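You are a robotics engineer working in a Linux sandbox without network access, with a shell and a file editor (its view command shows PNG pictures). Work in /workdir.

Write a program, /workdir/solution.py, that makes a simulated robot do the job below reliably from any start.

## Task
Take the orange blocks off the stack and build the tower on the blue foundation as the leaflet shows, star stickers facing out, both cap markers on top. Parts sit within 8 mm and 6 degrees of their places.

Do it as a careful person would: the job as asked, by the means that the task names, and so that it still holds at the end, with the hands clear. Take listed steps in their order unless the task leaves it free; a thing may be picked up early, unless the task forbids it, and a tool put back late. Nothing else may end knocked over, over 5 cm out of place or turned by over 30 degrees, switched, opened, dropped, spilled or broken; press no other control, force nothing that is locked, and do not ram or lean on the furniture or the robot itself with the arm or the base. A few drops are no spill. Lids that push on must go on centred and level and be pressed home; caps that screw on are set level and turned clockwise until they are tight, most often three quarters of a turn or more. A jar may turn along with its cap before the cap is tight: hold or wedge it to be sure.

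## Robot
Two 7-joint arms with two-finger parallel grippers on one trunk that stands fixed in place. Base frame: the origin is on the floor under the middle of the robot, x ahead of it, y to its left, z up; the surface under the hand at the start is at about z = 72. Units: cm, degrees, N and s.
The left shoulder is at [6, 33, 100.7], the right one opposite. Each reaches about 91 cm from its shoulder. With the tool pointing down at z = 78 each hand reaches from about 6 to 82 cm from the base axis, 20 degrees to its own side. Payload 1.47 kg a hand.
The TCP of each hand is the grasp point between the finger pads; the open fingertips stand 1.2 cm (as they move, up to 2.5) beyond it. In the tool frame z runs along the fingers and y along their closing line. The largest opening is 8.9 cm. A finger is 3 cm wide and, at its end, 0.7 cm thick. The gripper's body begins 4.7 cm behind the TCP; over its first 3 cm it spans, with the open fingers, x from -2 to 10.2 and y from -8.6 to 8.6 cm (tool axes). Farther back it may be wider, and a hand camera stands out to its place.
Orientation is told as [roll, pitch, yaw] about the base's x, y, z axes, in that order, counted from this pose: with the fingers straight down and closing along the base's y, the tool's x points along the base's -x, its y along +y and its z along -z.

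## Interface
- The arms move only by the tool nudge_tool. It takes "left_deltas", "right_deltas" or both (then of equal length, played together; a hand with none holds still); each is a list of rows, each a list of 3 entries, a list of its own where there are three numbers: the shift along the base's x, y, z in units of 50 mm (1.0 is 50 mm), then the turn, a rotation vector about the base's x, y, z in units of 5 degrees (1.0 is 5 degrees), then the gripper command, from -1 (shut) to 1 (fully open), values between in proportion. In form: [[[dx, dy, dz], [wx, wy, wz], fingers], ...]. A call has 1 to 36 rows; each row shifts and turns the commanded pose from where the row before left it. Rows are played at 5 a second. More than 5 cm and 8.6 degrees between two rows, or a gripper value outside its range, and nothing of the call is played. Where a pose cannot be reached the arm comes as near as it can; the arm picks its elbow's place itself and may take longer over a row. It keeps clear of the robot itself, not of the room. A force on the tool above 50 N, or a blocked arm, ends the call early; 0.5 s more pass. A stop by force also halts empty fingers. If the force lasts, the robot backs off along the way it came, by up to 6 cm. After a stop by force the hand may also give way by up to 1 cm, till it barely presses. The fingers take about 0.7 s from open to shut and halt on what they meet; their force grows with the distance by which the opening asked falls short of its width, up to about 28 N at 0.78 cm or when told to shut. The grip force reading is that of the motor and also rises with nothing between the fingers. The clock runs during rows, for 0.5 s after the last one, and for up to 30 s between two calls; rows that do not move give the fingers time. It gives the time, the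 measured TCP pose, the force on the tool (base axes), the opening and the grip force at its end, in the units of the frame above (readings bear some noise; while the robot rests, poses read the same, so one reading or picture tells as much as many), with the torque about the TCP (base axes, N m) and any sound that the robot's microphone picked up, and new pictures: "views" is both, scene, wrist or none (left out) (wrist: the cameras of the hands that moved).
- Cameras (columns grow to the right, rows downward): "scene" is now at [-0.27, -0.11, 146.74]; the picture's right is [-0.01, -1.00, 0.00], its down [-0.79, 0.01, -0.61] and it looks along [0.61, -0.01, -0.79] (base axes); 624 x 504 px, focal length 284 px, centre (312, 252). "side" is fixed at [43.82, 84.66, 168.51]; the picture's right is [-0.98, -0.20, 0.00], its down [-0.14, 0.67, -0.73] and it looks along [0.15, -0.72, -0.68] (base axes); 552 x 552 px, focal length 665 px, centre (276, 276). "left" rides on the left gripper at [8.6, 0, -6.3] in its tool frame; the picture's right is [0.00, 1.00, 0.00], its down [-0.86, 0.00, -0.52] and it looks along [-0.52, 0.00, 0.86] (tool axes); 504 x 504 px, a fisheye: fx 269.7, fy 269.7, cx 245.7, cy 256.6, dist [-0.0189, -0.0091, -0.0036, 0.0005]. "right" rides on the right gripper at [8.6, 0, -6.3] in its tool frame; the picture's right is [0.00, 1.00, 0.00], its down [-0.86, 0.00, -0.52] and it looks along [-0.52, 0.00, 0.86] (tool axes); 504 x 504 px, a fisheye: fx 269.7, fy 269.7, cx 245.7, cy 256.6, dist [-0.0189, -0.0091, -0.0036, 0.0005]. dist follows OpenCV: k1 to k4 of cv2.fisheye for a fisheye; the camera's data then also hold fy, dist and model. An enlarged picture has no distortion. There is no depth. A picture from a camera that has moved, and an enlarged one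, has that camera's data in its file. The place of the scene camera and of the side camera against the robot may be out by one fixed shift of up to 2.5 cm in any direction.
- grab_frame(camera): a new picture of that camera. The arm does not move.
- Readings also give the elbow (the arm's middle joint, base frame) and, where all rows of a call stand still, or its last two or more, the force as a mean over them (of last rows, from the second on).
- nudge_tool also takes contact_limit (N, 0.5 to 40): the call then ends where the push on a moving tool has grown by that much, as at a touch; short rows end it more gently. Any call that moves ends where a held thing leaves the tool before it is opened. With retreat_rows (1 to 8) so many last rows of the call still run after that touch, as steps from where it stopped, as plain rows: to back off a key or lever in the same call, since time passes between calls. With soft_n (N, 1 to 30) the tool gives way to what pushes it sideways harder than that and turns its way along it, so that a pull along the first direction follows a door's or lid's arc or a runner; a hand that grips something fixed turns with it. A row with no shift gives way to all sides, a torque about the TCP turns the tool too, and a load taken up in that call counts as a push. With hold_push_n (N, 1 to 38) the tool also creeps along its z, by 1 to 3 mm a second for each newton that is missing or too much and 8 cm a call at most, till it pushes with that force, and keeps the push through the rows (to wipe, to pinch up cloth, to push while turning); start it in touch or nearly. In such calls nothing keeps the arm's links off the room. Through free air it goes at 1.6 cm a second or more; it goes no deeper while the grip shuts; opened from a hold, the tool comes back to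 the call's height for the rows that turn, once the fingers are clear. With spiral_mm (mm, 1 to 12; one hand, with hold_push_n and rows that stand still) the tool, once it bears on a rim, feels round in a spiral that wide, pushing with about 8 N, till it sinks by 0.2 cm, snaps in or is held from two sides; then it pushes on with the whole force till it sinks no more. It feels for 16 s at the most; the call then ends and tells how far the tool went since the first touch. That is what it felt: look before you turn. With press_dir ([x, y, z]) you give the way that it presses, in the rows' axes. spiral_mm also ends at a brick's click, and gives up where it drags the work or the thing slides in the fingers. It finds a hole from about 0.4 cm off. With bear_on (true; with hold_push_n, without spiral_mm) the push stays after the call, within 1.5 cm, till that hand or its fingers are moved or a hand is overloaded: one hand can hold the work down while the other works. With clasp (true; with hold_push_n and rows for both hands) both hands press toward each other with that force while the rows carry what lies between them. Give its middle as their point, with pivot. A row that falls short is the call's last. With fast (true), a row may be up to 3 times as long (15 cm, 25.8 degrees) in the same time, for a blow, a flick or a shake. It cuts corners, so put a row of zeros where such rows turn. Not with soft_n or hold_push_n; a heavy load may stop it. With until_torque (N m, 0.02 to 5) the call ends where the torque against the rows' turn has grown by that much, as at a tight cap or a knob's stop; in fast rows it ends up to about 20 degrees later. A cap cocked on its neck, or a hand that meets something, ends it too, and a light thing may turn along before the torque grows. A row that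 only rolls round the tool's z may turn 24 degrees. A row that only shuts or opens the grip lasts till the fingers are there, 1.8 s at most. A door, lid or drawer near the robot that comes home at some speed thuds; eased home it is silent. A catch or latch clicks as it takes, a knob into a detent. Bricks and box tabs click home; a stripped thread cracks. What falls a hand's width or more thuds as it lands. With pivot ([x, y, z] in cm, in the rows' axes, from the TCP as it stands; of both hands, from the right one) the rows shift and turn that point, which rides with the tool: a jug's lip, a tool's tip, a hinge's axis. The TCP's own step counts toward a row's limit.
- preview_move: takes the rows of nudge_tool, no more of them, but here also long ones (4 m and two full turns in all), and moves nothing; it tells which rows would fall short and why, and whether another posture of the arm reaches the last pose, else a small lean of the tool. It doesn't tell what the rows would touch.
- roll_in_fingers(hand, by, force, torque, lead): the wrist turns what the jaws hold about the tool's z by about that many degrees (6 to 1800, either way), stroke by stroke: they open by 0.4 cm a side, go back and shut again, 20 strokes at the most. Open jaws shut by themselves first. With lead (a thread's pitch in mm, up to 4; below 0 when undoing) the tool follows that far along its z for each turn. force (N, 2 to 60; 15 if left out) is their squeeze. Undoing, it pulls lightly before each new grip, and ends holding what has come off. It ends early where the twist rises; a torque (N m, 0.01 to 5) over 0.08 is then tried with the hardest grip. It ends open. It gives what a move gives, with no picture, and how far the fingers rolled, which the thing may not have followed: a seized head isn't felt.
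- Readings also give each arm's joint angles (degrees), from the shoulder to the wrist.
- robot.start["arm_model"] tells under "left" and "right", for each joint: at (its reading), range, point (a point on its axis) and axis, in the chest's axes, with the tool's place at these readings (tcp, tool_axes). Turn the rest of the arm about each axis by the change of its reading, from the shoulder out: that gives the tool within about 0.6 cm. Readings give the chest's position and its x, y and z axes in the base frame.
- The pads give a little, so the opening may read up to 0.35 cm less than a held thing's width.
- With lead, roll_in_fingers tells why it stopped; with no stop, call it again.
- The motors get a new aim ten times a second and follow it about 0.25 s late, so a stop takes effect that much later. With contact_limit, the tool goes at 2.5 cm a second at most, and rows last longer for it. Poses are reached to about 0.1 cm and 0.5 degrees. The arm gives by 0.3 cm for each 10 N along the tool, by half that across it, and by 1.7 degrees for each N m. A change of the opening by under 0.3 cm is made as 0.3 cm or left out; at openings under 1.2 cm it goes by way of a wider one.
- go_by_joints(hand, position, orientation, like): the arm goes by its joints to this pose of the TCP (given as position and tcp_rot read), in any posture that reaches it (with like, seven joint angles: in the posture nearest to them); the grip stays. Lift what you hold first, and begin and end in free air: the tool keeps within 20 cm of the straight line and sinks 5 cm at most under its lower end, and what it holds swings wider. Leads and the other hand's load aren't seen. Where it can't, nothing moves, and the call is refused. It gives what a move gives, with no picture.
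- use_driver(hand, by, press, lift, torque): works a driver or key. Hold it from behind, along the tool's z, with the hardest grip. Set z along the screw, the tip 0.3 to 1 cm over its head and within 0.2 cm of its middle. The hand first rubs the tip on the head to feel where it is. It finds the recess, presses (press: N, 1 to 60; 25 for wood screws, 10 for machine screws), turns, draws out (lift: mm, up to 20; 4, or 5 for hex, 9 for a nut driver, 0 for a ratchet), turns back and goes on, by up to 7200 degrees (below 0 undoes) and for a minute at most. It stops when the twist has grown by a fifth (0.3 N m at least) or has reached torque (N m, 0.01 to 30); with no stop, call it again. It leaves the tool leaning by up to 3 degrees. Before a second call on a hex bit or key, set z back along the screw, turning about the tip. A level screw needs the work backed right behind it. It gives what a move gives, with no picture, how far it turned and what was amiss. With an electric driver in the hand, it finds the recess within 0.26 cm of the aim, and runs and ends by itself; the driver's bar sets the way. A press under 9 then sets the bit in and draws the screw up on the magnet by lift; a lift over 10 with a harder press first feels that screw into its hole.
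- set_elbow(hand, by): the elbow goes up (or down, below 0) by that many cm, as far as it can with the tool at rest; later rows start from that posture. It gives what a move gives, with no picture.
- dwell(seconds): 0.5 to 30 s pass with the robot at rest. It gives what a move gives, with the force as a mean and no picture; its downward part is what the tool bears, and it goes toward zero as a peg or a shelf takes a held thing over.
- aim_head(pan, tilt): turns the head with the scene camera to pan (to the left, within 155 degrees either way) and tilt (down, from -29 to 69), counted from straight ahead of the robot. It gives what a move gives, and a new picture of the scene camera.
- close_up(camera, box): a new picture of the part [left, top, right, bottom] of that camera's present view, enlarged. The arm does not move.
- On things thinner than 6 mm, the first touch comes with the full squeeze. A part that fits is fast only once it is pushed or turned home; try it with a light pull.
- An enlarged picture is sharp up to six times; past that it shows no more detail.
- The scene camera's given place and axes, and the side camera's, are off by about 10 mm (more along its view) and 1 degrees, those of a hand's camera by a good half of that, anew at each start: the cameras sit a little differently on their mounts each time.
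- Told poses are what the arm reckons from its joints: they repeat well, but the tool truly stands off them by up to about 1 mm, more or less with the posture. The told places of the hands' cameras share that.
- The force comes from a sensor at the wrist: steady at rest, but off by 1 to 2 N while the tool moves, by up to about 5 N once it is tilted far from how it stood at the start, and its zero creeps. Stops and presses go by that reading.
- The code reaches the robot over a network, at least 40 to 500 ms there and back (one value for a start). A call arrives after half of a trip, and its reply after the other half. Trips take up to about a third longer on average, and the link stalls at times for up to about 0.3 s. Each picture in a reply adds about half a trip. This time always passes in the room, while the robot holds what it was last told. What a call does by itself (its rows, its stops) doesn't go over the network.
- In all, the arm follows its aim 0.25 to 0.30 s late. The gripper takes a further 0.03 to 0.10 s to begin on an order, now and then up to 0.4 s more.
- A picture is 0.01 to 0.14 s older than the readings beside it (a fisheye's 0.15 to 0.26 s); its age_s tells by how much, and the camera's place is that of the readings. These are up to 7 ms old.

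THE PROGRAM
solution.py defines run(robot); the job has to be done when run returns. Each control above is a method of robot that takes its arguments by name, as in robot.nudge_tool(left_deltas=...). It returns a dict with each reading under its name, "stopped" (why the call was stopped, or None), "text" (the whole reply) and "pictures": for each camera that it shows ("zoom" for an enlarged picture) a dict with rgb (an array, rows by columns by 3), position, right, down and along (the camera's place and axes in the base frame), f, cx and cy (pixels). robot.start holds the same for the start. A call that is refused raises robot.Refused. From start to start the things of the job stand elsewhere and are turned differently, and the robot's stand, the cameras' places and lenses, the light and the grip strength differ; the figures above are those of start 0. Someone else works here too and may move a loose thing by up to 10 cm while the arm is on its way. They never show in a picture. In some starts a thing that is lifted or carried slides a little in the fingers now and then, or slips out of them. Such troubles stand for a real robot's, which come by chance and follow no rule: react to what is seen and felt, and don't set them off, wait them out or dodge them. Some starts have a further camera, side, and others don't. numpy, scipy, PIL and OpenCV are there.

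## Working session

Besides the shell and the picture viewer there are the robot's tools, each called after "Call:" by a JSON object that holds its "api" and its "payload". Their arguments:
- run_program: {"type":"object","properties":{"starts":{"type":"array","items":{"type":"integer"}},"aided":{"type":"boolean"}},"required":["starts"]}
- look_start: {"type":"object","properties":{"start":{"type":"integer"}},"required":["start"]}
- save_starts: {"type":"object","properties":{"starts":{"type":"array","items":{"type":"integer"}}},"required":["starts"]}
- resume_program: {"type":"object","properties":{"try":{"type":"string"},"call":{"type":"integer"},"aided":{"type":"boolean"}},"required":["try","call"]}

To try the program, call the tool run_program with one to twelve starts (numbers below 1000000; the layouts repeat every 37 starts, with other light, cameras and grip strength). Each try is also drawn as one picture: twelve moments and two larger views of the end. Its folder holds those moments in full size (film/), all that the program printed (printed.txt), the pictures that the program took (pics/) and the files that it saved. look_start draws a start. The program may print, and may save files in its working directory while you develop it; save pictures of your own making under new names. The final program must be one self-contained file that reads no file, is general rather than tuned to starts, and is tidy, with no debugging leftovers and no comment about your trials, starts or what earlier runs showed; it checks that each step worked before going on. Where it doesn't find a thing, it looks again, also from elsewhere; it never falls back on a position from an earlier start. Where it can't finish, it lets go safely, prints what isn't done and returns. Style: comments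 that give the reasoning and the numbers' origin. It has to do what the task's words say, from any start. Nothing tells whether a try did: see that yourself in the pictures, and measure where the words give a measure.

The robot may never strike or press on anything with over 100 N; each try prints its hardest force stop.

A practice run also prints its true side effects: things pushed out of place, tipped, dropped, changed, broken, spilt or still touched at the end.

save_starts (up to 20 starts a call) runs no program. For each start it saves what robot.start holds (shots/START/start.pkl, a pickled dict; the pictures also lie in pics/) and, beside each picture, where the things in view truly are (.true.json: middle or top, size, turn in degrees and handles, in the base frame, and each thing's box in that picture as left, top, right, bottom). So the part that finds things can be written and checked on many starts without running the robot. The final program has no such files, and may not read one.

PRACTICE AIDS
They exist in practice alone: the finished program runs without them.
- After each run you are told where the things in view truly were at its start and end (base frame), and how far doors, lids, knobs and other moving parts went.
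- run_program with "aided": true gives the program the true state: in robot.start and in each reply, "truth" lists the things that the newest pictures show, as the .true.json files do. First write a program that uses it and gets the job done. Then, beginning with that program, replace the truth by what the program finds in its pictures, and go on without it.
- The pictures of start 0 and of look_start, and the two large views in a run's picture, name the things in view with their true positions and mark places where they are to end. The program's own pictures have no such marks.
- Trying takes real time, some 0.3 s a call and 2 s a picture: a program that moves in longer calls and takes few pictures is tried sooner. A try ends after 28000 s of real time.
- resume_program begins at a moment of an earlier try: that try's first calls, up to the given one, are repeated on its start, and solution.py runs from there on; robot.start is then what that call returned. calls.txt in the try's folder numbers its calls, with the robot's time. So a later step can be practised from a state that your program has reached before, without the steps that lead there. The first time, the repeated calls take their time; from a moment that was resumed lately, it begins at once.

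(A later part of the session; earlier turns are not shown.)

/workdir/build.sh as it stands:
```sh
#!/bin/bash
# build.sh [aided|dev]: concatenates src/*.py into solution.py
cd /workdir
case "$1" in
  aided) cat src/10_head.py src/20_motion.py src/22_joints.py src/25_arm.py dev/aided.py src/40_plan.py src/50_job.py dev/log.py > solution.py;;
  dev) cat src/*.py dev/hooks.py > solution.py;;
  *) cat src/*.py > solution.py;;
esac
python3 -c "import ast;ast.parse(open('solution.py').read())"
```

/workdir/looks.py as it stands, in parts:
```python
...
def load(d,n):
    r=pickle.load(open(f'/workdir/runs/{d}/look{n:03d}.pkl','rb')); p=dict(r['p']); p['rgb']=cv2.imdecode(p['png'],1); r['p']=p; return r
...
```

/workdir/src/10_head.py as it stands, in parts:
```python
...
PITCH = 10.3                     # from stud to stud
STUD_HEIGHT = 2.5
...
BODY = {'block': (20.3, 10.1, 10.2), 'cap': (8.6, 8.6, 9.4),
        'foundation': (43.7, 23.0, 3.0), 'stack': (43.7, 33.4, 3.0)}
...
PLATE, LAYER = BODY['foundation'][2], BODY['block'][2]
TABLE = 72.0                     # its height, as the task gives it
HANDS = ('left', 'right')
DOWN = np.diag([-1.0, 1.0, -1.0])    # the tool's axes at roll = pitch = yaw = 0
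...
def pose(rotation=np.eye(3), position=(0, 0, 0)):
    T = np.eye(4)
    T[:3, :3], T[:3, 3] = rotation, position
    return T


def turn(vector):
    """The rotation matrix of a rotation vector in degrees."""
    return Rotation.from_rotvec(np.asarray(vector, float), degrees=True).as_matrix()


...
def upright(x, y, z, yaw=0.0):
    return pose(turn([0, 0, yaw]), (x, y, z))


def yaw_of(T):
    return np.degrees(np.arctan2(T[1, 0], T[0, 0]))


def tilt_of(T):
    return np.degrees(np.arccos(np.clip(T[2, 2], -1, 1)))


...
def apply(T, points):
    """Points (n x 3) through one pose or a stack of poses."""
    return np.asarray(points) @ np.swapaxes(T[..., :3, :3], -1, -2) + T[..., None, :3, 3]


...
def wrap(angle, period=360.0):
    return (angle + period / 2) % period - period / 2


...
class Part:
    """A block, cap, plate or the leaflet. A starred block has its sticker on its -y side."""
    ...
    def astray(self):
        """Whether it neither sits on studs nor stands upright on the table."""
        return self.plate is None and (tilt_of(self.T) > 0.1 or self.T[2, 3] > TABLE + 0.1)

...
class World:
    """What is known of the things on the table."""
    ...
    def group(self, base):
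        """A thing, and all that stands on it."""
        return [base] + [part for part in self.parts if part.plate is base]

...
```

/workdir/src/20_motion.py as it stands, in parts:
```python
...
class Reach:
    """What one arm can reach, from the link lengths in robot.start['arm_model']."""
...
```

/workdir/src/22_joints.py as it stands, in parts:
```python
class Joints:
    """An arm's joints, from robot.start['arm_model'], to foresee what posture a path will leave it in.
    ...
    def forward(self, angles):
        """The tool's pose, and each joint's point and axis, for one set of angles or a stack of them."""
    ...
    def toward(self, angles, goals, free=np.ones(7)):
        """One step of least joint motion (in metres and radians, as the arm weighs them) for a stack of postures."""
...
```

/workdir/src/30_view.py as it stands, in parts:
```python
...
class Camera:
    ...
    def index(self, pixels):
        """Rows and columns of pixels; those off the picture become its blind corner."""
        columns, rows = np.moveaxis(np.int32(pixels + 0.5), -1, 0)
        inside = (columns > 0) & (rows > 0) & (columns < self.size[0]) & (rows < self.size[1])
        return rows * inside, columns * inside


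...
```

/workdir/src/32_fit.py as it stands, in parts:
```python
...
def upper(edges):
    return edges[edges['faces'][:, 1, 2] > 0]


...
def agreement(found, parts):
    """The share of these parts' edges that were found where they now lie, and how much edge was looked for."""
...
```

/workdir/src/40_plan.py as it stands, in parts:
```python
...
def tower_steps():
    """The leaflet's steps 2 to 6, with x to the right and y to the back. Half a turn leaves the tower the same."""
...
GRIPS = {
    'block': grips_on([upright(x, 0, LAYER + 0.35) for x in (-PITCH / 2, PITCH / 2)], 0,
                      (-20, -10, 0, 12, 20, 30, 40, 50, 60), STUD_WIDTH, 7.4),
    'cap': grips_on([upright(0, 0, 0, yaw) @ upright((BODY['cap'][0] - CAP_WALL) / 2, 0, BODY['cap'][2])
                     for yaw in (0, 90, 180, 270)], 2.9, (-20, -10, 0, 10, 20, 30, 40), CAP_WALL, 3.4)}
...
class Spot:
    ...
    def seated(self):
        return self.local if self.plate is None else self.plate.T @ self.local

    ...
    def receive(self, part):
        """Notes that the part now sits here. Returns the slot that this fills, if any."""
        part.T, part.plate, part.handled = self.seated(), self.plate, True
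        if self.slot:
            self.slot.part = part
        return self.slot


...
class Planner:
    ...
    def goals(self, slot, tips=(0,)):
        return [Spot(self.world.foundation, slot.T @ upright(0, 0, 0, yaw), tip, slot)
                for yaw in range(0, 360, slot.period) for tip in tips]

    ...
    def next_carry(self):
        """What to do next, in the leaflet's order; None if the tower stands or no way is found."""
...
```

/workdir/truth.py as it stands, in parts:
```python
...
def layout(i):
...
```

```bash
cd /workdir && cat src/34_search.py src/36_eyes.py
```

```text
# ---------------------------------------------------------------- finding a thing that may be anywhere

# The leaflet's coloured pictures: colour, middle (to the left and up the page) and half size.
PRINT = ((BLUE, 15.1, 19.3, 2.8, 0.8), (ORANGE, 4.9, 20.2, 3.2, 1.0), (ORANGE, -5.8, 21.1, 2.8, 0.9),
         (ORANGE, -15.3, 20.6, 3.0, 1.0), (ORANGE, 14.9, 8.6, 1.2, 0.9), (ORANGE, -5.4, 5.8, 3.0, 1.6),
         (ORANGE, -15.5, 6.5, 3.5, 1.5))
PATCH = np.dtype([('point', np.float32, 3), ('area', np.float32, 3), ('colour', int)])    # area: along the normal


def surface(parts, spacing):
    """Small coloured patches all over the outside of some parts, in the frame of the first."""
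    if parts[0].kind == 'leaflet':
        page = upright(-LEAFLET[0] / 2, 0, 0) @ pose(turn([0, LEAFLET_LEAN, 0]))
        return np.array([(apply(page, [(0, y + u * wide, up + v * high)])[0], -page[:3, 0] * wide * high / 2, colour)
                         for colour, y, up, wide, high in PRINT for u, v in grid([-0.9, -0.3, 0.3, 0.9], [-0.7, 0.7])], PATCH)
    rows, frames = [], [inverse(parts[0].T) @ part.T for part in parts]
    for part, T in zip(parts, frames):
        for (number, (middle, half)), axis, sign in itertools.product(enumerate(zip(*part.boxes())), range(3), (-1, 1)):
            if number or part.kind in GRIPS or (axis, sign) == (2, 1):       # a plate's sides are black
                normal = sign * np.eye(3)[axis]
                counts = np.where(normal, 1, np.ceil(2 * half / spacing)).astype(int)
                points = middle + half * (normal + grid(*[(np.arange(n) + 0.5) * 2 / n - 1 for n in counts]))
                sticker = part.starred & (points[:, 1] < STICKER_WRAP - BODY['block'][1] / 2) & (normal[2] >= 0) & \
                    (abs(points[:, 0]) < BODY['block'][0] / 2 - STICKER_END)
                area = T[:3, :3] @ normal * np.prod(np.delete(2 * half / counts, axis))
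                rows += [(point, area, colour) for point, colour in zip(apply(T, points), np.where(sticker, DARK, COLOUR[part.kind]))]
    patches = np.array(rows, PATCH)
    outside = patches['point'] + 0.5 * patches['area'] / np.linalg.norm(patches['area'], axis=1, keepdims=True)
    for part, T in zip(parts, frames):
        middles, halves = part.boxes()
        free = ~(abs(apply(inverse(T), outside)[:, None] - middles) < halves + 0.2).all(2).any(1)
        patches, outside = patches[free], outside[free]
    return patches


class Evidence:
    """What some views show beyond the parts that are already accounted for."""
    # Classes that tell neither for nor against a colour: deep shade, highlights, and the red plate's glow.
    SILENT = {ORANGE: (RED, PALE), BLUE: (DARK, ORANGE), PURPLE: (DARK,), RED: (ORANGE, PALE), DARK: (OTHER, RED)}

    def __init__(self, views, parts, hit=1.0, miss=1.0, blur=9):
        self.views, self.parts, self.depths, self.gains = views, parts, [], []
        for view in views:
            depth, known = view.render(parts)
            leaflet = np.isfinite(depth) & (known == COLOUR['leaflet'])      # its print has all the colours
            gain = np.zeros((*depth.shape, BLIND), np.float32)
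            for colour, silent in self.SILENT.items():
                explained = cv2.dilate(np.uint8((known == colour) | leaflet), np.ones((3, 3))) > 0
                gain[..., colour] = np.where(view.classes == colour, hit * ~explained, -miss * ~np.isin(view.classes, silent))
            self.depths.append(np.where(view.classes == BLIND, 0, depth))
            self.gains.append(cv2.blur(gain, (blur, blur)))

    def weigh(self, patches, poses):
        """For a shape at each of the poses: pixels that it would explain less those against it, and all that it fills."""
        gain, filled = np.zeros((2, len(poses)))
        for view, depth, gains in zip(self.views, self.depths, self.gains):
            for some in np.array_split(np.arange(len(poses)), len(poses) * len(patches) // 100000 + 1):
                seen = np.float32(inverse(view.T) @ poses[some])
                points = apply(seen, patches['point'])
                facing = -np.einsum('hnk,hnk->hn', points, patches['area'] @ seen[:, :3, :3].swapaxes(1, 2))
                which, patch = np.nonzero(facing > 0)
                points = points[which, patch]
                distance = np.sqrt(np.einsum('nk,nk->n', points, points))
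                rows, columns = view.camera.index(view.camera.pixels(points))
                area = facing[which, patch] * view.camera.focal.prod() / distance ** 3 * (distance < depth[rows, columns] + 0.5)
                gain[some] += np.bincount(which, area * gains[rows, columns, patches['colour'][patch]], len(some))
                filled[some] += np.bincount(which, area, len(some))
        return gain, filled

    def overlap(self, part, poses):
        """How deep the part's body would lie in the table or in other parts at each of the poses, on average."""
        middle, half = (box[0] for box in part.boxes())
        points = np.float32(apply(poses, middle + half * grid(*[np.linspace(-0.95, 0.95, n) for n in (6, 4, 4)])))
        depth = np.maximum(TABLE - points[..., 2], 0)
        for other in self.parts:
            middle, half = (np.float32(box[0]) for box in other.boxes())
            near = np.linalg.norm(poses[:, :3, 3] - other.T[:3, 3], axis=1) < 45
            inside = half - abs(apply(np.float32(inverse(other.T)), points[near]) - middle)
            depth[near] = np.maximum(depth[near], inside.min(2))
        return depth.mean(1)

    def merit(self, group, spacing):
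        """A function that rates poses for a group of parts."""
        patches = surface(group, spacing)

        def rate(poses):
            gain, filled = self.weigh(patches, poses)
            return gain - filled * self.overlap(group[0], poses)
        return rate


def scattered(poses, centre, spread, random):
    """The poses, each shifted and turned about its own centre point by about these cm and degrees in the room's axes."""
    noise = random.normal(size=(len(poses), 6)) * spread
    out = np.array(poses)
    middle = apply(out, [centre])[:, 0]
    out[:, :3, :3] = turn(noise[:, 3:]) @ out[:, :3, :3]
    out[:, :3, 3] = middle + noise[:, :3] - out[:, :3, :3] @ centre
    return out


def evolve(merit, seeds, centre, spread, random):
    """The best pose near the seeds: the best few are varied again and again, each time a little less."""
    poses, merits = seeds, merit(seeds)
    for scale in np.geomspace(1, 0.06, 12):
        best = np.argsort(-merits)[:30]
        new = scattered(np.repeat(poses[best], 10, 0), centre, scale * np.array(spread), random)
        poses, merits = np.concatenate([poses[best], new]), np.r_[merits[best], merit(new)]
    return poses[merits.argmax()]


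# ---------------------------------------------------------------- keeping track of the things

# How far off a pose may be before a fit, in cm and degrees along and about the thing's axes.
FLAT = (1, 1, 0, 0, 0, 2)                        # a thing that stands on the table
LOOSE = (0.6, 0.6, 0.6, 4, 4, 4)                 # a part that lies anyhow
PLAY = (0.15, 0.15, 0, 0, 0, 0.5)                # a part on studs
GRIPPED = (0.25, 0.05, 0.25, 1, 3, 1)            # a part between the pads, in the tool's axes ...
SLID = (0, 0, 0.8, 0, 0, 0)                      # ... and as it slides down under its weight
MOUNT = (0.7, 0.7, 0.7, 0.5, 0.5, 0.5)           # a camera on its mount, as the task gives it
WIDE, NARROW = (2.0, 1.2, 0.7, 0.5), (1.5, 0.9, 0.55, 0.4)     # how far edges are looked for, round by round
SEARCHED = ((20, -90), (105, 90))                # x and y of all that the arms could reach, and some more


def full_stack():
    """The stack as it comes: six blocks, the starred ones at its side, and four more on top."""
    plate = Part('stack', np.eye(4))
    return [plate] + [Part('block', upright(x * PITCH, y * PITCH, PLATE + layer * LAYER), y < 0, plate)
                      for layer in (0, 1) for x in (-1, 1) for y in (-1, 0, 1)[layer:]]


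class Eyes:
    """Keeps the world in step with what the hand cameras show."""

    def __init__(self, robot, world, arms):
        self.robot, self.world, self.arms = robot, world, arms
        self.cameras, self.calibrated = {}, False
        self.random = np.random.default_rng(0)

    def look(self, arm):
        picture = self.robot.grab_frame(camera=arm.hand)['pictures'][arm.hand]
        if arm.hand not in self.cameras:
            self.cameras[arm.hand] = Camera(picture)
        return View(picture, self.cameras[arm.hand], arm, self.arms[other_hand(arm.hand)])

    def anywhere(self, count, turns=180):
        """Random upright poses all over the table."""
        poses = np.tile(np.eye(4), (count, 1, 1))
        poses[:, :3, :3] = turn(np.outer(self.random.uniform(-turns, turns, count), (0, 0, 1)))
        poses[:, :2, 3], poses[:, 2, 3] = self.random.uniform(*SEARCHED, (count, 2)), TABLE
        return poses

    def locate(self, views, group, seeds, miss=1.0):
        """The upright pose near the seeds that suits a group's colours best, and the share of it that shows there."""
        evidence = Evidence(views, [part for part in self.world.parts if part not in group], miss=miss)
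        spacing = 3 if group[0].kind == 'cap' else 5.2
        T = evolve(evidence.merit(group, spacing), seeds, np.zeros(3), (3, 3, 0, 0, 0, 12), self.random)
        gain, filled = evidence.weigh(surface(group, spacing), T[None])
        return T, gain[0] / (filled[0] + 300)

    def fit(self, views, bases, reaches, extra=()):
        """Fits the edges of some things and of all that stands on them. Returns the edges found."""
        parts, freedoms = [], [*extra] + [Freedom([view], [view.slack] * 6) for view in views]
        tools = {arm.load: arm.T for arm in self.arms.values()}
        for base in bases:
            group = self.world.group(base)
            parts += group
            if base in tools:
                freedoms += [Freedom(group, GRIPPED, tools[base]), Freedom(group, SLID, np.eye(4))]
            else:
                freedoms += [Freedom(group, LOOSE if base.astray() else FLAT, base.T)]
                freedoms += [Freedom([part], PLAY) for part in group[1:]]
        return adjust(list(itertools.product(views, parts)), self.world.parts, freedoms, reaches)

    def doubts(self, views, parts):
        """For each part, the pixels where the views show another colour than its own, and all its pixels."""
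        evidence = Evidence(views, self.world.parts, hit=0.0, blur=1)
        gain, filled = np.hstack([evidence.weigh(surface([part], 1.5), part.T[None]) for part in parts])
        return -gain, filled + 100

    def unseen(self, views, found, parts):
        """Those of the parts whose edges or colours are not where they should be. A cap's floor shines almost white."""
        return [part for part, against, filled in zip(parts, *self.doubts(views, parts))
                for share, hoped in [agreement(found, [part])]
                if (share < 0.3 and hoped > 15) or against > filled * (0.6 if part.kind == 'cap' else 0.2)]

    def choose(self, views, base, poses):
        """Fits a thing from each of these poses and keeps the best fit; the first pose is favoured."""
        things, group = self.world.parts + views, self.world.group(base)
        before, trials = [thing.T for thing in things], []
        for T in poses:
            self.world.move(base, T)
            found = self.fit(views, [base], NARROW)
            against, filled = self.doubts(views, group)
            merit = agreement(found, group)[0] - against.sum() / filled.sum() + (0 if trials else 0.1)
            trials.append((merit, found, [thing.T for thing in things]))
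            for thing, old in zip(things, before):
                thing.T = old
        self.merits = [trial[0] for trial in trials]
        _, found, after = max(trials, key=lambda trial: trial[0])
        for thing, new in zip(things, after):
            thing.T = new
        return found

    def follow(self, views, base):
        """Fits a thing where it was, or where someone has pushed it to."""
        seeds = scattered([base.T] * 1500, np.zeros(3), (6, 6, 0, 0, 0, 15), self.random)
        T = self.locate(views, self.world.group(base), seeds)[0]
        distance, angle = difference(base.T, T)
        return self.choose(views, base, [base.T, T] if distance > 1 or angle > 4 else [base.T])

    def confirm(self, views, part):
        """Refines a part's or a plate's pose from near by. Returns whether it is where it was."""
        base, expected = part.plate or part, part.T
        seats = {other: inverse(base.T) @ other.T for other in self.world.group(base) if other is not part}
        found = self.follow(views, base)
        for other, seat in seats.items():            # the others are seen too poorly from here to be corrected
            other.T = base.T @ seat
        self.last = found
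        return (difference(expected, part.T)[0] < 1.5 and (not seats or agreement(found, self.world.group(base))[0] > 0.42)
                and not (part.kind in GRIPS and self.unseen(views, found, [part])))

    def check_grip(self, views, arm):
        """Measures how the load sits in the fingers, where it may have slid down. Returns whether it shows there."""
        part = arm.load
        found = self.last = self.choose(views, part, [part.T, raised(part.T, -1.5)])
        shows = not self.unseen(views, found, [part])
        arm.held = inverse(arm.T) @ part.T if shows else arm.held
        return shows

    def discover(self, views):
        """Finds the kit, and by it how the cameras sit on their mounts. Returns the things that do not show."""
        world, missing = self.world, []
        world.parts = []
        for group in (full_stack(), [Part('foundation', np.eye(4))], [Part('cap', np.eye(4))], [Part('cap', np.eye(4))]):
            T, share = self.locate(views, group, self.anywhere(4000 if group[0].kind == 'cap' else 1500))
            world.parts += group
            world.move(group[0], T)
            missing += group[:1] if share < 0.25 else []
        bases = [part for part in world.parts if part.plate is None]
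        world.stack, world.foundation = bases[:2]
        if missing:
            return missing
        if world.foundation.T[1, 0] > 0:             # its x is to run to the robot's right, as in the leaflet
            world.move(world.foundation, world.foundation.T @ upright(0, 0, 0, 180))
        mounts = {camera: Freedom([view for view in views if view.camera is camera], MOUNT) for camera in self.cameras.values()}
        self.fit(views, bases, WIDE, mounts.values())
        for camera, freedom in mounts.items():
            camera.mount = freedom.motion()
        self.calibrated = True
        # The leaflet faces the robot. Its print is small and blurred, so a miss on it counts for little.
        leaflet = Part('leaflet', np.eye(4))
        leaflet.T = self.locate(views, [leaflet], self.anywhere(30000, 40), 0.2)[0]
        world.parts.append(leaflet)
        return self.review(views)

    def find(self, views, part):
        """Searches for a block or cap that may lie anyhow, ever farther from where it was. Returns whether it shows."""
        merit = Evidence(views, [other for other in self.world.parts if other is not part]).merit([part], 2.3)
        centre = np.array([0, 0, BODY[part.kind][2] / 2])
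        # The colours give the outline of its body. Only the edges tell which way its studs or its mouth face.
        turns = list(turn(np.outer((0, 90, 180, 270), (1, 0, 0))))
        if part.kind == 'cap':
            turns += [turn([0, 90, 0]), turn([0, -90, 0])]
        elif part.starred:
            turns += [R @ turn([0, 0, 180]) for R in turns]
        seats = np.array([plate.T @ T for plate, T in self.world.seats(part)])
        last, guesses = part.T, [seats[merit(seats).argmax()]]
        for spread in (8, 15, 25, 45):
            seeds = scattered([last] * 4000, centre, (spread, spread, 0, 90, 90, 90), self.random)
            seeds[:, 2, 3] += self.random.uniform(TABLE + 4, max(last[2, 3] + 15, TABLE + 15), 4000) - apply(seeds, [centre])[:, 0, 2]
            T = evolve(merit, seeds, centre, (3, 3, 3, 20, 20, 20), self.random)
            found = self.choose(views, part, [part.T] + guesses + [T @ pose(R, centre - R @ centre) for R in turns])
            guesses = []
            if agreement(found, [part])[0] > 0.65 and not self.unseen(views, found, [part]):
                return True
        return not self.unseen(views, found, [part])

    def review(self, views, doubtful=()):
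        """Checks every thing against views of the whole table. Returns those that do not show anywhere."""
        world = self.world
        lost = [part for part in doubtful if part.kind in GRIPS]
        world.parts = [part for part in world.parts if part not in lost]
        found = []
        for base in [part for part in world.parts if part.plate is None and part.kind != 'leaflet']:
            found += self.follow(views, base)
        missing = [plate for plate in (world.stack, world.foundation) if agreement(found, world.group(plate))[0] < 0.42]
        lost += self.unseen(views, found, [part for part in world.parts if part.kind in GRIPS and not world.covered(part)])
        world.parts = [part for part in world.parts if part not in lost]
        for part in sorted(lost, key=lambda part: (part.kind, not part.starred)):
            part.plate, part.T = None, raised(part.T, 0.2)
            world.parts.append(part)
            if not self.find(views, part):
                missing.append(part)
            world.settle(part)
        return missing
```

```bash
cd /workdir && cat mock0.py && echo ------- && cat offplan.py && echo ------- && cat dev/aided.py && echo ------- && cat dev/log.py && echo ---- && cat vt.py && echo ---- && cat truth.py && echo ---- && cat looks.py && cat showlog.py
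```

```text
import pickle,sys,io,contextlib as cl
exec(open('/workdir/solution.py').read())
src=open('/workdir/offplan.py').read(); exec(src[src.index('from truth'):src.index('def tag')])
class Refused(Exception): pass
class Robot:
    Refused=Refused
    def __init__(s,i):
        s.start=pickle.load(open(f'/workdir/shots/{i}/start.pkl','rb')); s.r=dict(s.start); s.t=0; s.i=i; s.width=5.3; s.J={h:Joints(s.start,h) for h in HANDS}
        s.q={h:np.array(s.start[h+'_joint angles'],float) for h in HANDS}; s.aim={h:s.J[h].forward(s.q[h])[0] for h in HANDS}
    def out(s,h):
        T=s.J[h].forward(s.q[h])[0]; s.r[h+'_position']=T[:3,3]; s.r[h+'_tcp_rot']=Rotation.from_matrix(T[:3,:3]@DOWN).as_euler('xyz',degrees=True); s.r[h+'_joint angles']=s.q[h]; s.r['stopped']=None; return s.r
    def go_by_joints(s,hand,position,orientation,like):
        s.t+=abs(s.q[hand]-like).max()/50+1; s.q[hand]=np.array(like); s.aim[hand]=s.J[hand].forward(s.q[hand])[0]; return s.out(hand)
    def nudge_tool(s,contact_limit=None,**k):
        for key,rows in k.items():
            h=key.split('_')[0]; assert 1<=len(rows)<=36; J=s.J[h]
            for d,w,g in rows:
                assert np.linalg.norm(d)<=1 and np.linalg.norm(w)*5<=8.6,(d,w)
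                for _ in range(2):
                    A=s.aim[h]; s.aim[h]=pose(turn(2.5*np.array(w))@A[:3,:3],A[:3,3]+2.5*np.array(d))
                    for _ in range(2): s.q[h]=np.clip(J.toward(s.q[h][None],s.aim[h])[0],*J.range.T)
            s.t+=len(rows)*.2+.6; s.r[h+'_finger_gap']=max(4.45*(g+1),s.width if g==-1 else 0)
        return s.out(h)
class Eyes:
    tilt=0
    def __init__(s,robot,w,arms): s.robot,s.w=robot,w
    def now(s): return s.robot.t
    def look(s,arm): return None
    def discover(s,p): vars(s.w).update(vars(world(s.robot.i)))
    def confirm(s,part,p): s.robot.width=0.8 if part.kind=='cap' else 5.3; return True
    def in_hand(s,arm,p): pass
    def debug(s,*a): pass
    def search(s,*a): pass
    def finish(s,j): print('done',round(s.robot.t))
for i in [int(a) for a in sys.argv[1:]] or range(37):
    o=io.StringIO()
    with cl.redirect_stdout(o): _run(Robot(i))
    print(i,[l for l in o.getvalue().split('\n') if 'TROUBLE' in l or 'gave' in l or 'done' in l],flush=True)
-------
import sys,time,pickle
exec(''.join(open(f'/workdir/src/{f}').read() for f in ('10_head.py','20_motion.py','22_joints.py','25_arm.py','40_plan.py')))
from truth import layout
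def world(i):
    L=layout(i); w=World()
    fx,fy,fa=L['found']; fa=wrap(fa+90,180)-90
    w.foundation=Part('foundation',upright(fx,fy,72,fa)); w.stack=Part('stack',upright(*L['stack'][:2],72,L['stack'][2]))
    w.parts=[w.foundation,w.stack]
    for x in (-1,1):
        for y in (-1,0,1):
            for l in (0,1)[:1+(y>=0)]:
                w.parts.append(Part('block',w.stack.T@upright(x*PITCH,y*PITCH,3+l*LAYER),y<0,w.stack))
    for c in L['caps']: w.parts.append(Part('cap',upright(c[0],c[1],72,c[2])))
    if i==34: w.parts.append(Part('leaflet',upright(80.6,-54,72)))
    else: w.parts.append(Part('leaflet',upright(95,-75,72)))
    return w
def tag(c):
    lean=np.degrees(np.arcsin(c.grip[2,0])); return f" {c.hand[0].upper()}{lean:.0f}"+(f't{abs(c.spot.tip)}' if c.spot.tip else '')+('' if c.spot.slot else '>')
if __name__=='__main__':
  for i in [int(a) for a in sys.argv[1:]] or range(37):
    st=pickle.load(open(f'/workdir/shots/{i}/start.pkl','rb')); w=world(i); t0=time.time()
    P=Planner(w,{h:Reach(st,h) for h in HANDS}); steps=tower_steps(); out=''; slots=sum(steps,[])
    for k,step in enumerate(steps):
        order=min((step,step[::-1]),key=lambda o:P.rehearse(o,slots))
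        for slot in order:
            c=P.rescue(slots) if slot.kind=='block' else None
            if c: out+=' cap'+tag(c)+str(c.spot.local[:2,3].round()); c.spot.receive(c.part)
            for n in range(4):
                cost,c=P.next_carry(slot,slots)
                if c is None: out+=' FAIL'; c=Carry('x',P.candidates(slot,slots)[0],None,P.goals(slot)[0])
                else: out+=tag(c)
                if c.spot.receive(c.part): break
        out+=' |'
    print(i,out,f'{time.time()-t0:.1f}s',flush=True)
-------

import pickle, time
class Eyes:
    def __init__(s,robot,world,arms): s.arms=arms; s.robot,s.world,s.n,s.known,s.t,s.tilt=robot,world,0,[],0,0; s.t0=time.time()
    def now(s): return s.robot.dwell(seconds=0.5)['t']
    def look(s,arm):
        r=s.robot.grab_frame(camera=arm.hand); p=dict(r['pictures'][arm.hand]); s.n+=1
        import inspect; where=inspect.stack()[1].function
        p['png']=cv2.imencode('.png',p.pop('rgb'))[1]
        rec=dict(p=p,T=arm.T,gap=arm.gap,hand=arm.hand,truth=r['truth'],where=where,parts=[(q.kind,q.T.copy(),q.starred) for q in s.world.parts],focus=getattr(s,'focus',None),arms={h:dict(T=a.T,gap=a.gap,angles=a.angles,held=a.held,load=s.world.parts.index(a.load) if a.load else None) for h,a in s.arms.items()})
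        pickle.dump(rec,open(f'look{s.n:03d}.pkl','wb')); return rec
    def things(s,pictures):
        out={}
        for p in pictures:
            for t in p['truth']: out[(t['name'],tuple(t['centre']))]=t
        return list(out.values())
    def kind(s,t): return {'practice block':'block','starred practice block':'block','cap marker':'cap','foundation plate':'foundation','stack plate':'stack','leaflet':'leaflet'}[t['name']]
    def pose_of(s,t,like=None):
        k=s.kind(t); yaw=t['yaw']+(90 if k in('block','stack','leaflet') else 0)
        if like is not None: yaw=yaw_of(like)+wrap(yaw-yaw_of(like),90 if k=='cap' else 180)
        return upright(t['centre'][0],t['centre'][1],t['centre'][2]-t['size'][2]/2,yaw)
    def discover(s,pictures):
        w=s.world; T=s.things(pictures)
        for t in T:
            k=s.kind(t); q=Part(k,s.pose_of(t,np.eye(4)),t['name'].startswith('star')); w.parts.append(q)
            if k in('foundation','stack'): setattr(w,k,q)
            if k in('foundation','stack','cap'): q.T[2,3]=72
        low=[q for q in w.parts if q.kind=='block' and q.T[2,3]<80]
        print('found',[q.kind for q in w.parts])
        if w.stack is None:
            w.stack=Part('stack',upright(*np.mean([q.T[:2,3] for q in low],0),72,yaw_of(low[0].T))); w.parts.append(w.stack)
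        for q in w.parts:
            if q.kind=='block': q.plate=w.stack
    def nearest(s,kind,T,pictures):
        c=[t for t in s.things(pictures) if s.kind(t)==kind]
        return min(c,key=lambda t:np.linalg.norm(s.pose_of(t)[:3,3]-T[:3,3])) if c else None
    def confirm(s,part,pictures):
        s.focus=s.world.parts.index(part)
        t=s.nearest(part.kind,part.T,pictures)
        if t is None: print('   not in truth',part.kind); return True
        T=s.pose_of(t,part.T); s.tilt=t['tilt']; d=difference(T,part.T)
        if d[0]>0.5 or d[1]>2: print('   MOVED',part.kind,np.round(T[:3,3]-part.T[:3,3],1),round(d[1]),t['tilt'])
        if d[0]>5: return False
        if part.kind in('foundation','stack'): T[2,3]=72
        s.world.move(part,T); return True
    def in_hand(s,arm,pictures):
        part,held=arm.load,arm.held
        P=arm.T@held; t=s.nearest(part.kind,P,pictures); h=t['size'][2]/2
        d=np.array(t['centre'])-apply(P,[(0,0,h)])[0]; dy=wrap(yaw_of(s.pose_of(t,P))-yaw_of(P))
        print('   in hand',np.round(P[:3,:3].T@d,2),'yaw',round(dy,1),'tilt',t['tilt'],'model tilt',round(tilt_of(P),1),'gap',arm.gap)
        if t['tilt']<tilt_of(P)+3: arm.held=inverse(arm.T)@shifted(P,d)
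    def debug(s,what,arm):
        if what!='hover': print('  ',what,arm.gap,arm.force)
    def search(s,pictures,part):
        T=s.things(pictures); w=s.world
        for k in('foundation','stack'):
            q=getattr(w,k); t=s.nearest(k,q.T,pictures)
            if t:
                P=s.pose_of(t,q.T); P[2,3]=72
                if difference(P,q.T)[0]>0.5: print('   plate moved',k,P[:3,3]-q.T[:3,3],difference(P,q.T))
                w.move(q,P)
        lost=[]
        for q in w.parts:
            if q.kind in('block','cap'):
                t=s.nearest(q.kind,q.T,pictures)
                if np.linalg.norm(s.pose_of(t)[:3,3]-q.T[:3,3])<1 and t in T and t['tilt']<3: T.remove(t); q.T=s.pose_of(t,q.T)
                else: lost.append(q)
        for q in lost:
            c=[t for t in T if s.kind(t)==q.kind]; print('   lost',q.kind,q.T[:3,3],c)
            if len(c)!=1 or c[0]['tilt']>3: raise GiveUp('lost')
            q.T=s.pose_of(c[0],q.T)
            if q.T[2,3]<73: q.plate=None
    def finish(s,job):
        print('done',s.now(),'real',round(time.time()-s.t0))
-------

import json as _json
class Logged:
    def __init__(s,robot):
        s.r=robot; s.start=robot.start; s.Refused=robot.Refused; s.f=open('log.jsonl','w'); s.n=0
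    def __getattr__(s,name):
        def call(**k):
            r=getattr(s.r,name)(**k); s.n+=1
            rec={a:b for a,b in r.items() if a not in('pictures','text','truth')}
            rec['extra']=[x for x in r['text'].split('\n') if not x.startswith(('left_','right_','t:','chest','head'))]
            rec['truth']=[(t['name'],t['centre'],t['yaw'],t['tilt']) for t in r.get('truth') or []]
            s.f.write(_json.dumps(dict(n=s.n,call=name,args=k,reply=rec),default=lambda o:np.asarray(o).tolist())+'\n'); s.f.flush()
            return r
        return call
_run=run
def run(robot):
    import sys
    out=sys.stdout; 
    with open('out.txt','w',buffering=1) as f, contextlib.redirect_stdout(f):
        try: _run(Logged(robot))
        except Exception:
            import traceback; print(traceback.format_exc())
    print('\n'.join(l[:200] for l in open('out.txt').read().split('\n') if any(w in l for w in('TROUBLE','MOVED','gave','done','Error','lost','not ')))[-900:])
----
"""offline vision test helpers"""
import os,glob,pickle,sys,time,types
for f in sorted(glob.glob('/workdir/src/*.py')):
    if f.split('/')[-1]<'50': exec(compile(open(f).read(),f,'exec'))
from looks import load
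KIND={'practice block':'block','starred practice block':'block','cap marker':'cap','foundation plate':'foundation','stack plate':'stack','leaflet':'leaflet'}
def true_pose(t,like=None):
    k=KIND[t['name']]; yaw=t['yaw']+(90 if k in('block','stack','leaflet') else 0)
    if like is not None: yaw=yaw_of(like)+wrap(yaw-yaw_of(like),90 if k=='cap' else 180)
    return upright(t['centre'][0],t['centre'][1],t['centre'][2]-t['size'][2]/2,yaw)
START=pickle.load(open('/workdir/shots/0/start.pkl','rb'))
REACH={h:Reach(START,h) for h in HANDS}
def fake_arms(r):
    A={}
    for h in HANDS:
        d=r.get('arms',{}).get(h) or (dict(T=r['T'],gap=r['gap'],angles=None,held=None,load=None) if h==r['hand'] else dict(T=upright(0,0,300),gap=8.9,angles=None,held=None,load=None))
        if d['angles'] is None: d['angles']=np.array([0,-60,0,170,0,0,0.])
        A[h]=types.SimpleNamespace(hand=h,reach=REACH[h],**d)
    return A[r['hand']],A[HANDS[r['hand']=='left']]
def view_of(r,cams):
    h=r['hand']
    if h not in cams: cams[h]=Camera(r['p'])
    v=View(r['p'],cams[h],*fake_arms(r)); v.rec=r; v.hand=h; return v
PAL=np.array([(128,128,128),(255,160,0),(0,80,255),(160,0,255),(255,0,0),(0,0,0),(255,255,150),(0,90,0)],np.uint8)
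def save(ims,cols,name='v/m.png'):
    ims=list(ims)
    while len(ims)%cols: ims.append(ims[0]*0)
    cv2.imwrite('/workdir/'+name,np.vstack([np.hstack(ims[i:i+cols]) for i in range(0,len(ims),cols)])[...,::-1])
def true_world(recs):
    w=World(); seen={}
    for r in recs:
        for t in r['truth']: seen[(t['name'],tuple(t['centre']))]=t
    for t in seen.values():
        k=KIND[t['name']]; q=Part(k,true_pose(t,np.eye(4)),t['name'].startswith('star')); w.parts.append(q)
        if k in('foundation','stack'): setattr(w,k,q)
        if k in('foundation','stack'): q.T[2,3]=72
        q.true=q.T.copy()
    return w
def draw(v,found,S=1,gamma=.7):
    im=cv2.resize(np.uint8(255*(v.rgb/255)**gamma),None,fx=S,fy=S,interpolation=cv2.INTER_CUBIC)
    for view,part,m in found:
        if view is v:
            miss=misses(v,part,m)[0]/m['pixel_size']
            for k,e in zip(m,miss):
                c=(255,0,255) if k['trust']==0 else (255,0,0) if abs(e)>1.5 else (0,255,255) if k['alike'] else (0,255,0)
                cv2.circle(im,tuple(np.int32(((k['pixel']+.5)*S-.5)*16)),12*S//1,c,-1,cv2.LINE_AA,4)
    return im
def err(A,B):
    E=inverse(B)@A; return np.r_[E[:3,3],turn_vector(E[:3,:3])]
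np.set_printoptions(precision=2,suppress=True,linewidth=170)
def rec_world(r):
    """the world as the aided run knew it at this look, corrected by the look's truth; the held part at its true place"""
    w=World()
    for k,T,s in r['parts']:
        q=Part(k,T.copy(),s); w.parts.append(q)
        if k in('foundation','stack'): setattr(w,k,q)
    for h,a in r.get('arms',{}).items():
        if a['load'] is not None: w.parts[a['load']].T=a['T']@a['held']; w.held=w.parts[a['load']]
    for q in w.parts:
        c=[t for t in r['truth'] if KIND[t['name']]==q.kind and t['tilt']<2 and np.linalg.norm(true_pose(t)[:3,3]-q.T[:3,3])<2.5]
        if c: q.T=true_pose(c[0],q.T)
        if q.kind in('foundation','stack'): q.T[2,3]=72
        q.true=q.T.copy(); q.known=bool(c)
    return w
def cams_for(d):
    M=pickle.load(open('/workdir/v/'+os.environ.get('MOUNTS','mounts')+'.pkl','rb'))[d]; cams={}
    for n in (1,6):
        r=load(d,n); cams[r['hand']]=Camera(r['p']); cams[r['hand']].mount=M[r['hand']]
    return cams

class FakeEyes(Eyes):
    def __init__(s,w=None,cams=None):
        Eyes.__init__(s,None,w or World(),{}); s.cameras=cams if cams is not None else {}
def overlay(v,parts):
    im=np.uint8(255*(v.rgb/255)**.8).copy()
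    for p in parts:
        if p.kind=='leaflet': continue
        for q in outline(v,p,parts)[1]: cv2.circle(im,tuple(np.int32(q*16)),14,(0,255,255) if not(p.kind in GRIPS and p.astray()) else (0,255,0),-1,cv2.LINE_AA,4)
    return im
----
import json,glob,numpy as np,pickle
def Rz2(a): a=np.radians(a); return np.array([[np.cos(a),-np.sin(a)],[np.sin(a),np.cos(a)]])
def layout(i):
    T={}
    for f in glob.glob(f'/workdir/shots/{i}/pics/*.true.json'):
        for t in json.load(open(f))['things']: T[(t['name'],tuple(t['centre']))]=t
    T=list(T.values())
    F=[t for t in T if t['name'].startswith('found')][0]
    st=sorted([t for t in T if t['name'].startswith('star')],key=lambda t:t['centre'][0])
    d=np.array(st[1]['centre'][:2])-st[0]['centre'][:2]; a=np.degrees(np.arctan2(d[1],d[0]))
    c=np.mean([t['centre'][:2] for t in T if 'block' in t['name'] and t['centre'][2]<85],0)
    caps=[(t['centre'][0],t['centre'][1],t['yaw']) for t in T if t['name'].startswith('cap')]
    return dict(found=(F['centre'][0],F['centre'][1],F['yaw']),stack=(c[0],c[1],a),caps=caps)
----
import pickle,glob,cv2,numpy as np,sys
def load(d,n):
    r=pickle.load(open(f'/workdir/runs/{d}/look{n:03d}.pkl','rb')); p=dict(r['p']); p['rgb']=cv2.imdecode(p['png'],1); r['p']=p; return r
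if __name__=='__main__':
    d=sys.argv[1]; cols=int(sys.argv[2]); ims=[]
    for n in map(int,sys.argv[3:]):
        r=load(d,n); im=r['p']['rgb'][...,::-1].copy(); cv2.putText(im,f"{n} {r['hand']} {r['where']}",(5,20),0,.6,(255,255,255),2); ims.append(im)
    while len(ims)%cols: ims.append(ims[0]*0)
    cv2.imwrite('v/m.png',np.vstack([np.hstack(ims[i:i+cols]) for i in range(0,len(ims),cols)]))
import json,sys,numpy as np
d=sys.argv[1]; L=[json.loads(l) for l in open(f'runs/{d}/log.jsonl')]
a=int(sys.argv[2]); b=int(sys.argv[3]) if len(sys.argv)>3 else None
for r in (L[a:b] if a<0 else L[a-1:b]):
    q=r['reply']; hs=[k.split('_')[0] for k in r['args'] if k.endswith('deltas')] or ([r['args']['hand']] if 'hand' in r['args'] else [])
    if not hs: continue
    h=hs[0]; rows=r['args'].get(h+'_deltas',[])
    print(r['n'],q['t'],h[0],len(rows),'p',q[h+'_position'],q[h+'_tcp_rot'],'q',np.round(q[h+'_joint angles']).astype(int).tolist(),'e',np.round(q[h+'_elbow']).astype(int).tolist(),'F',q[h+'_contact_force'],q[h+'_finger_gap'],[x[:170] for x in q['extra'] if 'joints allow' not in x])
```

```bash
cd /workdir && cat > offplan.py <<'EOF'
import sys,time,pickle
for f in ('10_head.py','20_motion.py','22_joints.py','25_arm.py','40_plan.py'): exec(compile(open(f'/workdir/src/{f}').read(),f,'exec'))
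from truth import layout
def world(i):
    L=layout(i); w=World()
    fx,fy,fa=L['found']; fa=wrap(fa+90,180)-90
    w.foundation=Part('foundation',upright(fx,fy,72,fa)); w.stack=Part('stack',upright(*L['stack'][:2],72,L['stack'][2]))
    w.parts=[w.foundation,w.stack]
    for x in (-1,1):
        for y in (-1,0,1):
            for l in (0,1)[:1+(y>=0)]:
                w.parts.append(Part('block',w.stack.T@upright(x*PITCH,y*PITCH,3+l*LAYER),y<0,w.stack))
    for c in L['caps']: w.parts.append(Part('cap',upright(c[0],c[1],72,c[2])))
    if i==34: w.parts.append(Part('leaflet',upright(80.6,-54,72)))
    else: w.parts.append(Part('leaflet',upright(95,-75,72)))
    return w
def tag(c):
    return f" {c.hand[0].upper()}{c.grip['lean']:.0f}"+(f't{abs(c.spot.tip)}' if c.spot.tip else '')+('' if c.spot.slot else '>')
if __name__=='__main__':
  for i in [int(a) for a in sys.argv[1:]] or range(37):
    st=pickle.load(open(f'/workdir/shots/{i}/start.pkl','rb')); w=world(i); t0=time.time()
    P=Planner(w,{h:Reach(st,h) for h in HANDS}); out=''
    for n in range(30):
        c=P.next_carry()
        if c is None: break
        out+=tag(c); c.spot.receive(c.part)
    print(i,out,'' if all(s.part for s in P.slots) else 'FAIL',f'{time.time()-t0:.1f}s',flush=True)
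EOF
timeout 500 python3 offplan.py 0 1 5 13 2>&1 | tail -20
```

```text
0  R50 L30 L0 L0 L60 R20 L50 L0 L50 L40 R20 R40  29.0s
1  R50 L40 L12 L0 L60 R30 L40 L0 L50 L30 R30 R40  25.8s
5  R50 L50 L30 L0 R40t16 L30 L60 L12 L60 L50 R40 R30  58.5s
13  R0> R20 L30 L0 L0 R12 L20 R40 L0 R0 R40 R0 R0  23.8s
```

```bash
cd /workdir && (OMP_NUM_THREADS=1 python3 offplan.py > v/offplan.txt 2>&1 &) ; cat > dev/hooks.py <<'EOF'


# ================================================================ dev hooks (never in the final file)
import json as _json, pickle as _pickle, time as _time, inspect as _inspect
_KIND={'practice block':'block','starred practice block':'block','cap marker':'cap','foundation plate':'foundation','stack plate':'stack','leaflet':'leaflet'}
class _D: truth=[]; n=0; t=0; job=None; t0=_time.time()
class Logged:
    def __init__(s,robot):
        s.r=robot; s.start=robot.start; s.Refused=robot.Refused; s.f=open('log.jsonl','w'); s.n=0
    def __getattr__(s,name):
        def call(**k):
            try: r=getattr(s.r,name)(**k)
            except s.Refused as e:
                print('   refused',name,str(e)[:200]); raise
            s.n+=1; s.last=r; _D.t=r.get('t',_D.t)
            if r.get('truth') and name=='grab_frame': _D.truth=r['truth']
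            rec={a:b for a,b in r.items() if a not in('pictures','text','truth')}
            rec['extra']=[x for x in r['text'].split('\n') if not x.startswith(('left_','right_','t:','chest','head'))]
            rec['truth']=[(t['name'],t['centre'],t['yaw'],t['tilt']) for t in r.get('truth') or []]
            s.f.write(_json.dumps(dict(n=s.n,call=name,args=k,reply=rec),default=lambda o:np.asarray(o).tolist())+'\n'); s.f.flush()
            return r
        return call
_look=Eyes.look
def _look2(s,arm):
    v=_look(s,arm); r=s.robot.last; p=dict(r['pictures'][arm.hand]); _D.n+=1
    p['png']=cv2.imencode('.png',p.pop('rgb'))[1]; W=s.world.parts
    rec=dict(p=p,T=arm.T,gap=arm.gap,hand=arm.hand,truth=r.get('truth') or [],where='/'.join(f.function for f in _inspect.stack()[1:3]),call=s.robot.n,
             parts=[(q.kind,q.T.copy(),q.starred) for q in W],plates=[W.index(q.plate) if q.plate in W else None for q in W],handled=[q.handled for q in W],
             mounts={h:c.mount for h,c in s.cameras.items()},
             arms={h:dict(T=a.T,gap=a.gap,angles=a.angles,held=a.held,load=W.index(a.load) if a.load in W else None) for h,a in s.arms.items()})
    _pickle.dump(rec,open(f'look{_D.n:03d}.pkl','wb')); v.truth=rec['truth']; return v
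Eyes.look=_look2
def _err(part,views):
    c=[t for v in views for t in v.truth if _KIND.get(t['name'])==part.kind]
    if not c or part.kind=='leaflet': return 'n/a'
    h=(BODY[part.kind][2]+(STUD_HEIGHT if part.kind!='cap' else 0))/2; m=apply(part.T,[(0,0,h)])[0]
    t=min(c,key=lambda t:np.linalg.norm(m-t['centre'])); e=m-t['centre']
    dy=wrap(yaw_of(part.T)-t['yaw']-(90 if part.kind in('block','stack') else 0),90 if part.kind=='cap' else 180)
    return f"err {e[0]:.2f} {e[1]:.2f} {e[2]:.2f} yaw {dy:.1f} tilt {tilt_of(part.T):.0f}/{t['tilt']}"+(' BIG' if np.linalg.norm(e[:2 if part.kind=='foundation' else 3])>0.5 else '')
def _wrap(cls,name,after):
    f=getattr(cls,name)
    def g(s,*a,**k):
        t=_time.process_time(); r=f(s,*a,**k); after(s,r,_time.process_time()-t,*a,**k); return r
    setattr(cls,name,g)
def _agree(s,part): return '%.2f/%d'%agreement(s.last,[part])+(' grp %.2f'%agreement(s.last,s.world.group(part.plate or part))[0])
_wrap(Eyes,'confirm',lambda s,r,dt,views,part:print(f'   [{_D.n}] confirm',part.kind,'ok' if r else 'FAILED',_err(part,views),_agree(s,part),f'{dt:.1f}s'))
_wrap(Eyes,'check_grip',lambda s,r,dt,views,arm,*a:print(f'   [{_D.n}] grip','ok' if r else 'FAILED',_err(arm.load,views),_agree(s,arm.load),'gap',arm.gap,f'{dt:.1f}s'))
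def _rev(s,r,dt,views,*a):
    print(f'   [{_D.n}] review, missing',[p.kind for p in r],f'{dt:.1f}s')
    for p in s.world.parts:
        e=_err(p,views)
        if 'BIG' in e or p.kind=='foundation' or (p.kind in GRIPS and p.astray()): print('      ',p.kind,p.T[:3,3].round(1),e,'on',p.plate and p.plate.kind,'astray' if p.astray() else '')
_wrap(Eyes,'review',_rev)
def _plan(s,c,dt):
    if c is None: print('next: nothing',f'{dt:.1f}s'); return
    print(f"t={_D.t:.0f} call {_D.job.eyes.robot.n} next: {c.hand} {c.part.kind}{'*'*c.part.starred} {c.part.T[:3,3].round(1)} lean {c.grip['lean']:.0f} w {c.grip['width']} tip {c.spot.tip} ->",c.spot.slot.name if c.spot.slot else ('rest',c.spot.seated()[:3,3].round(1),round(tilt_of(c.spot.seated()))),f'{dt:.1f}s')
_wrap(Planner,'next_carry',_plan)
_wrap(Job,'__init__',lambda s,*a:setattr(_D,'job',s))
_wrap(Arm,'feel',lambda s,r,dt,goals,f:r and print('      touch',round(s.T[2,3]-goals[-1][2,3],2),'above goal;',r[:60]))
def _verdict(robot):
    """the tower by the truth"""
    T={}
    for cam in('left','right','scene'):
        for t in robot.grab_frame(camera=cam).get('truth') or []: T[(t['name'],tuple(t['centre']))]=t
    T=list(T.values()); F=[t for t in T if t['name'].startswith('found')]
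    if not F: return
    F=upright(*F[0]['centre'][:2],TABLE,wrap(F[0]['yaw']+90,180)-90); out=[]
    for slot in sum(tower_steps(),[]):
        P=F@slot.T; h=(BODY[slot.kind][2]+(STUD_HEIGHT if slot.kind!='cap' else 0))/2; m=apply(P,[(0,0,h)])[0]
        c=[t for t in T if _KIND[t['name']]==slot.kind and t['name'].startswith('star')==slot.starred]
        out.append(min([np.linalg.norm(m-t['centre']) for t in c]+[99]))
    print('verdict',np.round(out,2).tolist())
_run=run
def run(robot):
    with open('out.txt','w',buffering=1) as f, contextlib.redirect_stdout(f):
        try:
            robot=Logged(robot); _run(robot); print('done t',round(_D.t),'real',round(_time.time()-_D.t0),'looks',_D.n); _verdict(robot)
        except Exception:
            import traceback; print(traceback.format_exc())
    print('\n'.join(l[:160] for l in open('out.txt').read().split('\n') if any(w in l for w in('Looking','Stopping','done','Error','nowhere','verdict','stands')))[-700:])
EOF
cat > mock0.py <<'EOF'
"""kinematic flow test of src/ with fake eyes"""
import pickle,sys,io,glob,types,contextlib as cl
for f in sorted(glob.glob('/workdir/src/*.py')): exec(compile(open(f).read(),f,'exec'))
src=open('/workdir/offplan.py').read(); exec(src[src.index('from truth'):src.index('def tag')])
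class Refused(Exception): pass
class Robot:
    Refused=Refused
    def __init__(s,i):
        s.start=pickle.load(open(f'/workdir/shots/{i}/start.pkl','rb')); s.r=dict(s.start); s.t=0; s.i=i; s.width=5.3; s.J={h:Joints(s.start,h) for h in HANDS}; s.calls=0; s.looks=0
        s.q={h:np.array(s.start[h+'_joint angles'],float) for h in HANDS}; s.aim={h:s.J[h].forward(s.q[h])[0] for h in HANDS}
    def out(s,h):
        s.calls+=1
        T=s.J[h].forward(s.q[h])[0]; s.r[h+'_position']=T[:3,3]; s.r[h+'_tcp_rot']=Rotation.from_matrix(T[:3,:3]@DOWN).as_euler('xyz',degrees=True); s.r[h+'_joint angles']=s.q[h]; s.r['stopped']=None; return s.r
    def go_by_joints(s,hand,position,orientation,like):
        s.t+=abs(s.q[hand]-like).max()/50+1; s.q[hand]=np.array(like); s.aim[hand]=s.J[hand].forward(s.q[hand])[0]; return s.out(hand)
    def nudge_tool(s,contact_limit=None,**k):
        for key,rows in k.items():
            h=key.split('_')[0]; assert 1<=len(rows)<=36; J=s.J[h]; stop=contact_limit==5
            for d,w,g in rows[:-2] if stop else rows:
                assert np.linalg.norm(d)<=1 and np.linalg.norm(w)*5<=8.6,(d,w)
                for _ in range(2):
                    A=s.aim[h]; s.aim[h]=pose(turn(2.5*np.array(w))@A[:3,:3],A[:3,3]+2.5*np.array(d))
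                    for _ in range(2): s.q[h]=np.clip(J.toward(s.q[h][None],s.aim[h])[0],*J.range.T)
            s.t+=len(rows)*.2+.6; s.r[h+'_finger_gap']=max(4.45*(g+1),s.width if g==-1 else 0)
        r=s.out(h); r['stopped']='touch' if stop else None; return r
class Eyes:
    calibrated=False
    def __init__(s,robot,w,arms): s.robot,s.w=robot,w
    def look(s,arm): s.robot.looks+=1; return types.SimpleNamespace(slack=1)
    def discover(s,p): vars(s.w).update(vars(world(s.robot.i))); s.calibrated=True; return []
    def confirm(s,views,part):
        if part.kind in GRIPS: s.robot.width=0.8 if part.kind=='cap' else 5.3
        return True
    def check_grip(s,*a): return True
    def review(s,*a): return []
if __name__=='__main__':
  for i in [int(a) for a in sys.argv[1:]] or range(37):
    o=io.StringIO(); R=Robot(i)
    with cl.redirect_stdout(o): run(R)
    print(i,o.getvalue().split('\n')[:-1],'t',round(R.t),'calls',R.calls,'looks',R.looks,flush=True)
EOF
OMP_NUM_THREADS=1 timeout 550 python3 mock0.py 0 5 13 2>&1 | tail -20
```

```text
0 ['The tower stands as the leaflet shows.'] t 445 calls 168 looks 92
5 ['The tower stands as the leaflet shows.'] t 438 calls 165 looks 92
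13 ['The tower stands as the leaflet shows.'] t 488 calls 180 looks 98
```

```bash
cd /workdir && python3 -c "
import json
for t in json.load(open('shots/0/pics/000_side.true.json'))['things']: print(t['name'],t['centre'],t['size'],t['yaw'])
" | sort -u | awk 'NR<=6||NR>11'; ./build.sh dev; cat v/offplan.txt
```

```text
cap marker [59.3, -34.5, 76.7] [8.6, 8.6, 9.4] 44.0
cap marker [60.4, -49.8, 76.7] [8.6, 8.6, 9.4] 119.0
foundation plate [69.6, -9.6, 74.8] [43.7, 23.0, 5.5] 11.0
practice block [54.6, 35.2, 81.3] [10.1, 20.3, 12.7] -85.0
practice block [54.6, 35.2, 91.5] [10.1, 20.3, 12.7] -85.0
practice block [55.4, 24.9, 81.3] [10.1, 20.3, 12.7] -85.0
starred practice block [56.3, 14.6, 81.3] [10.1, 20.3, 12.7] -85.0
starred practice block [76.9, 16.4, 81.3] [10.1, 20.3, 12.7] -85.0
0  R50 L30 L0 L0 L60 R20 L50 L0 L50 L40 R20 R40  29.4s
1  R50 L40 L12 L0 L60 R30 L40 L0 L50 L30 R30 R40  25.7s
2  R12 L30 L0 L0 R0 L0 L20 R30 R0 R0 R0 R0  8.8s
3  L40 L20 L0 L0 R30 L0 R50 L0 L30 L50 R20 L30  9.4s
4  L0 L0 L30 L50 R20 L30 L30 L0 R0 R30 R0 R0  10.7s
```

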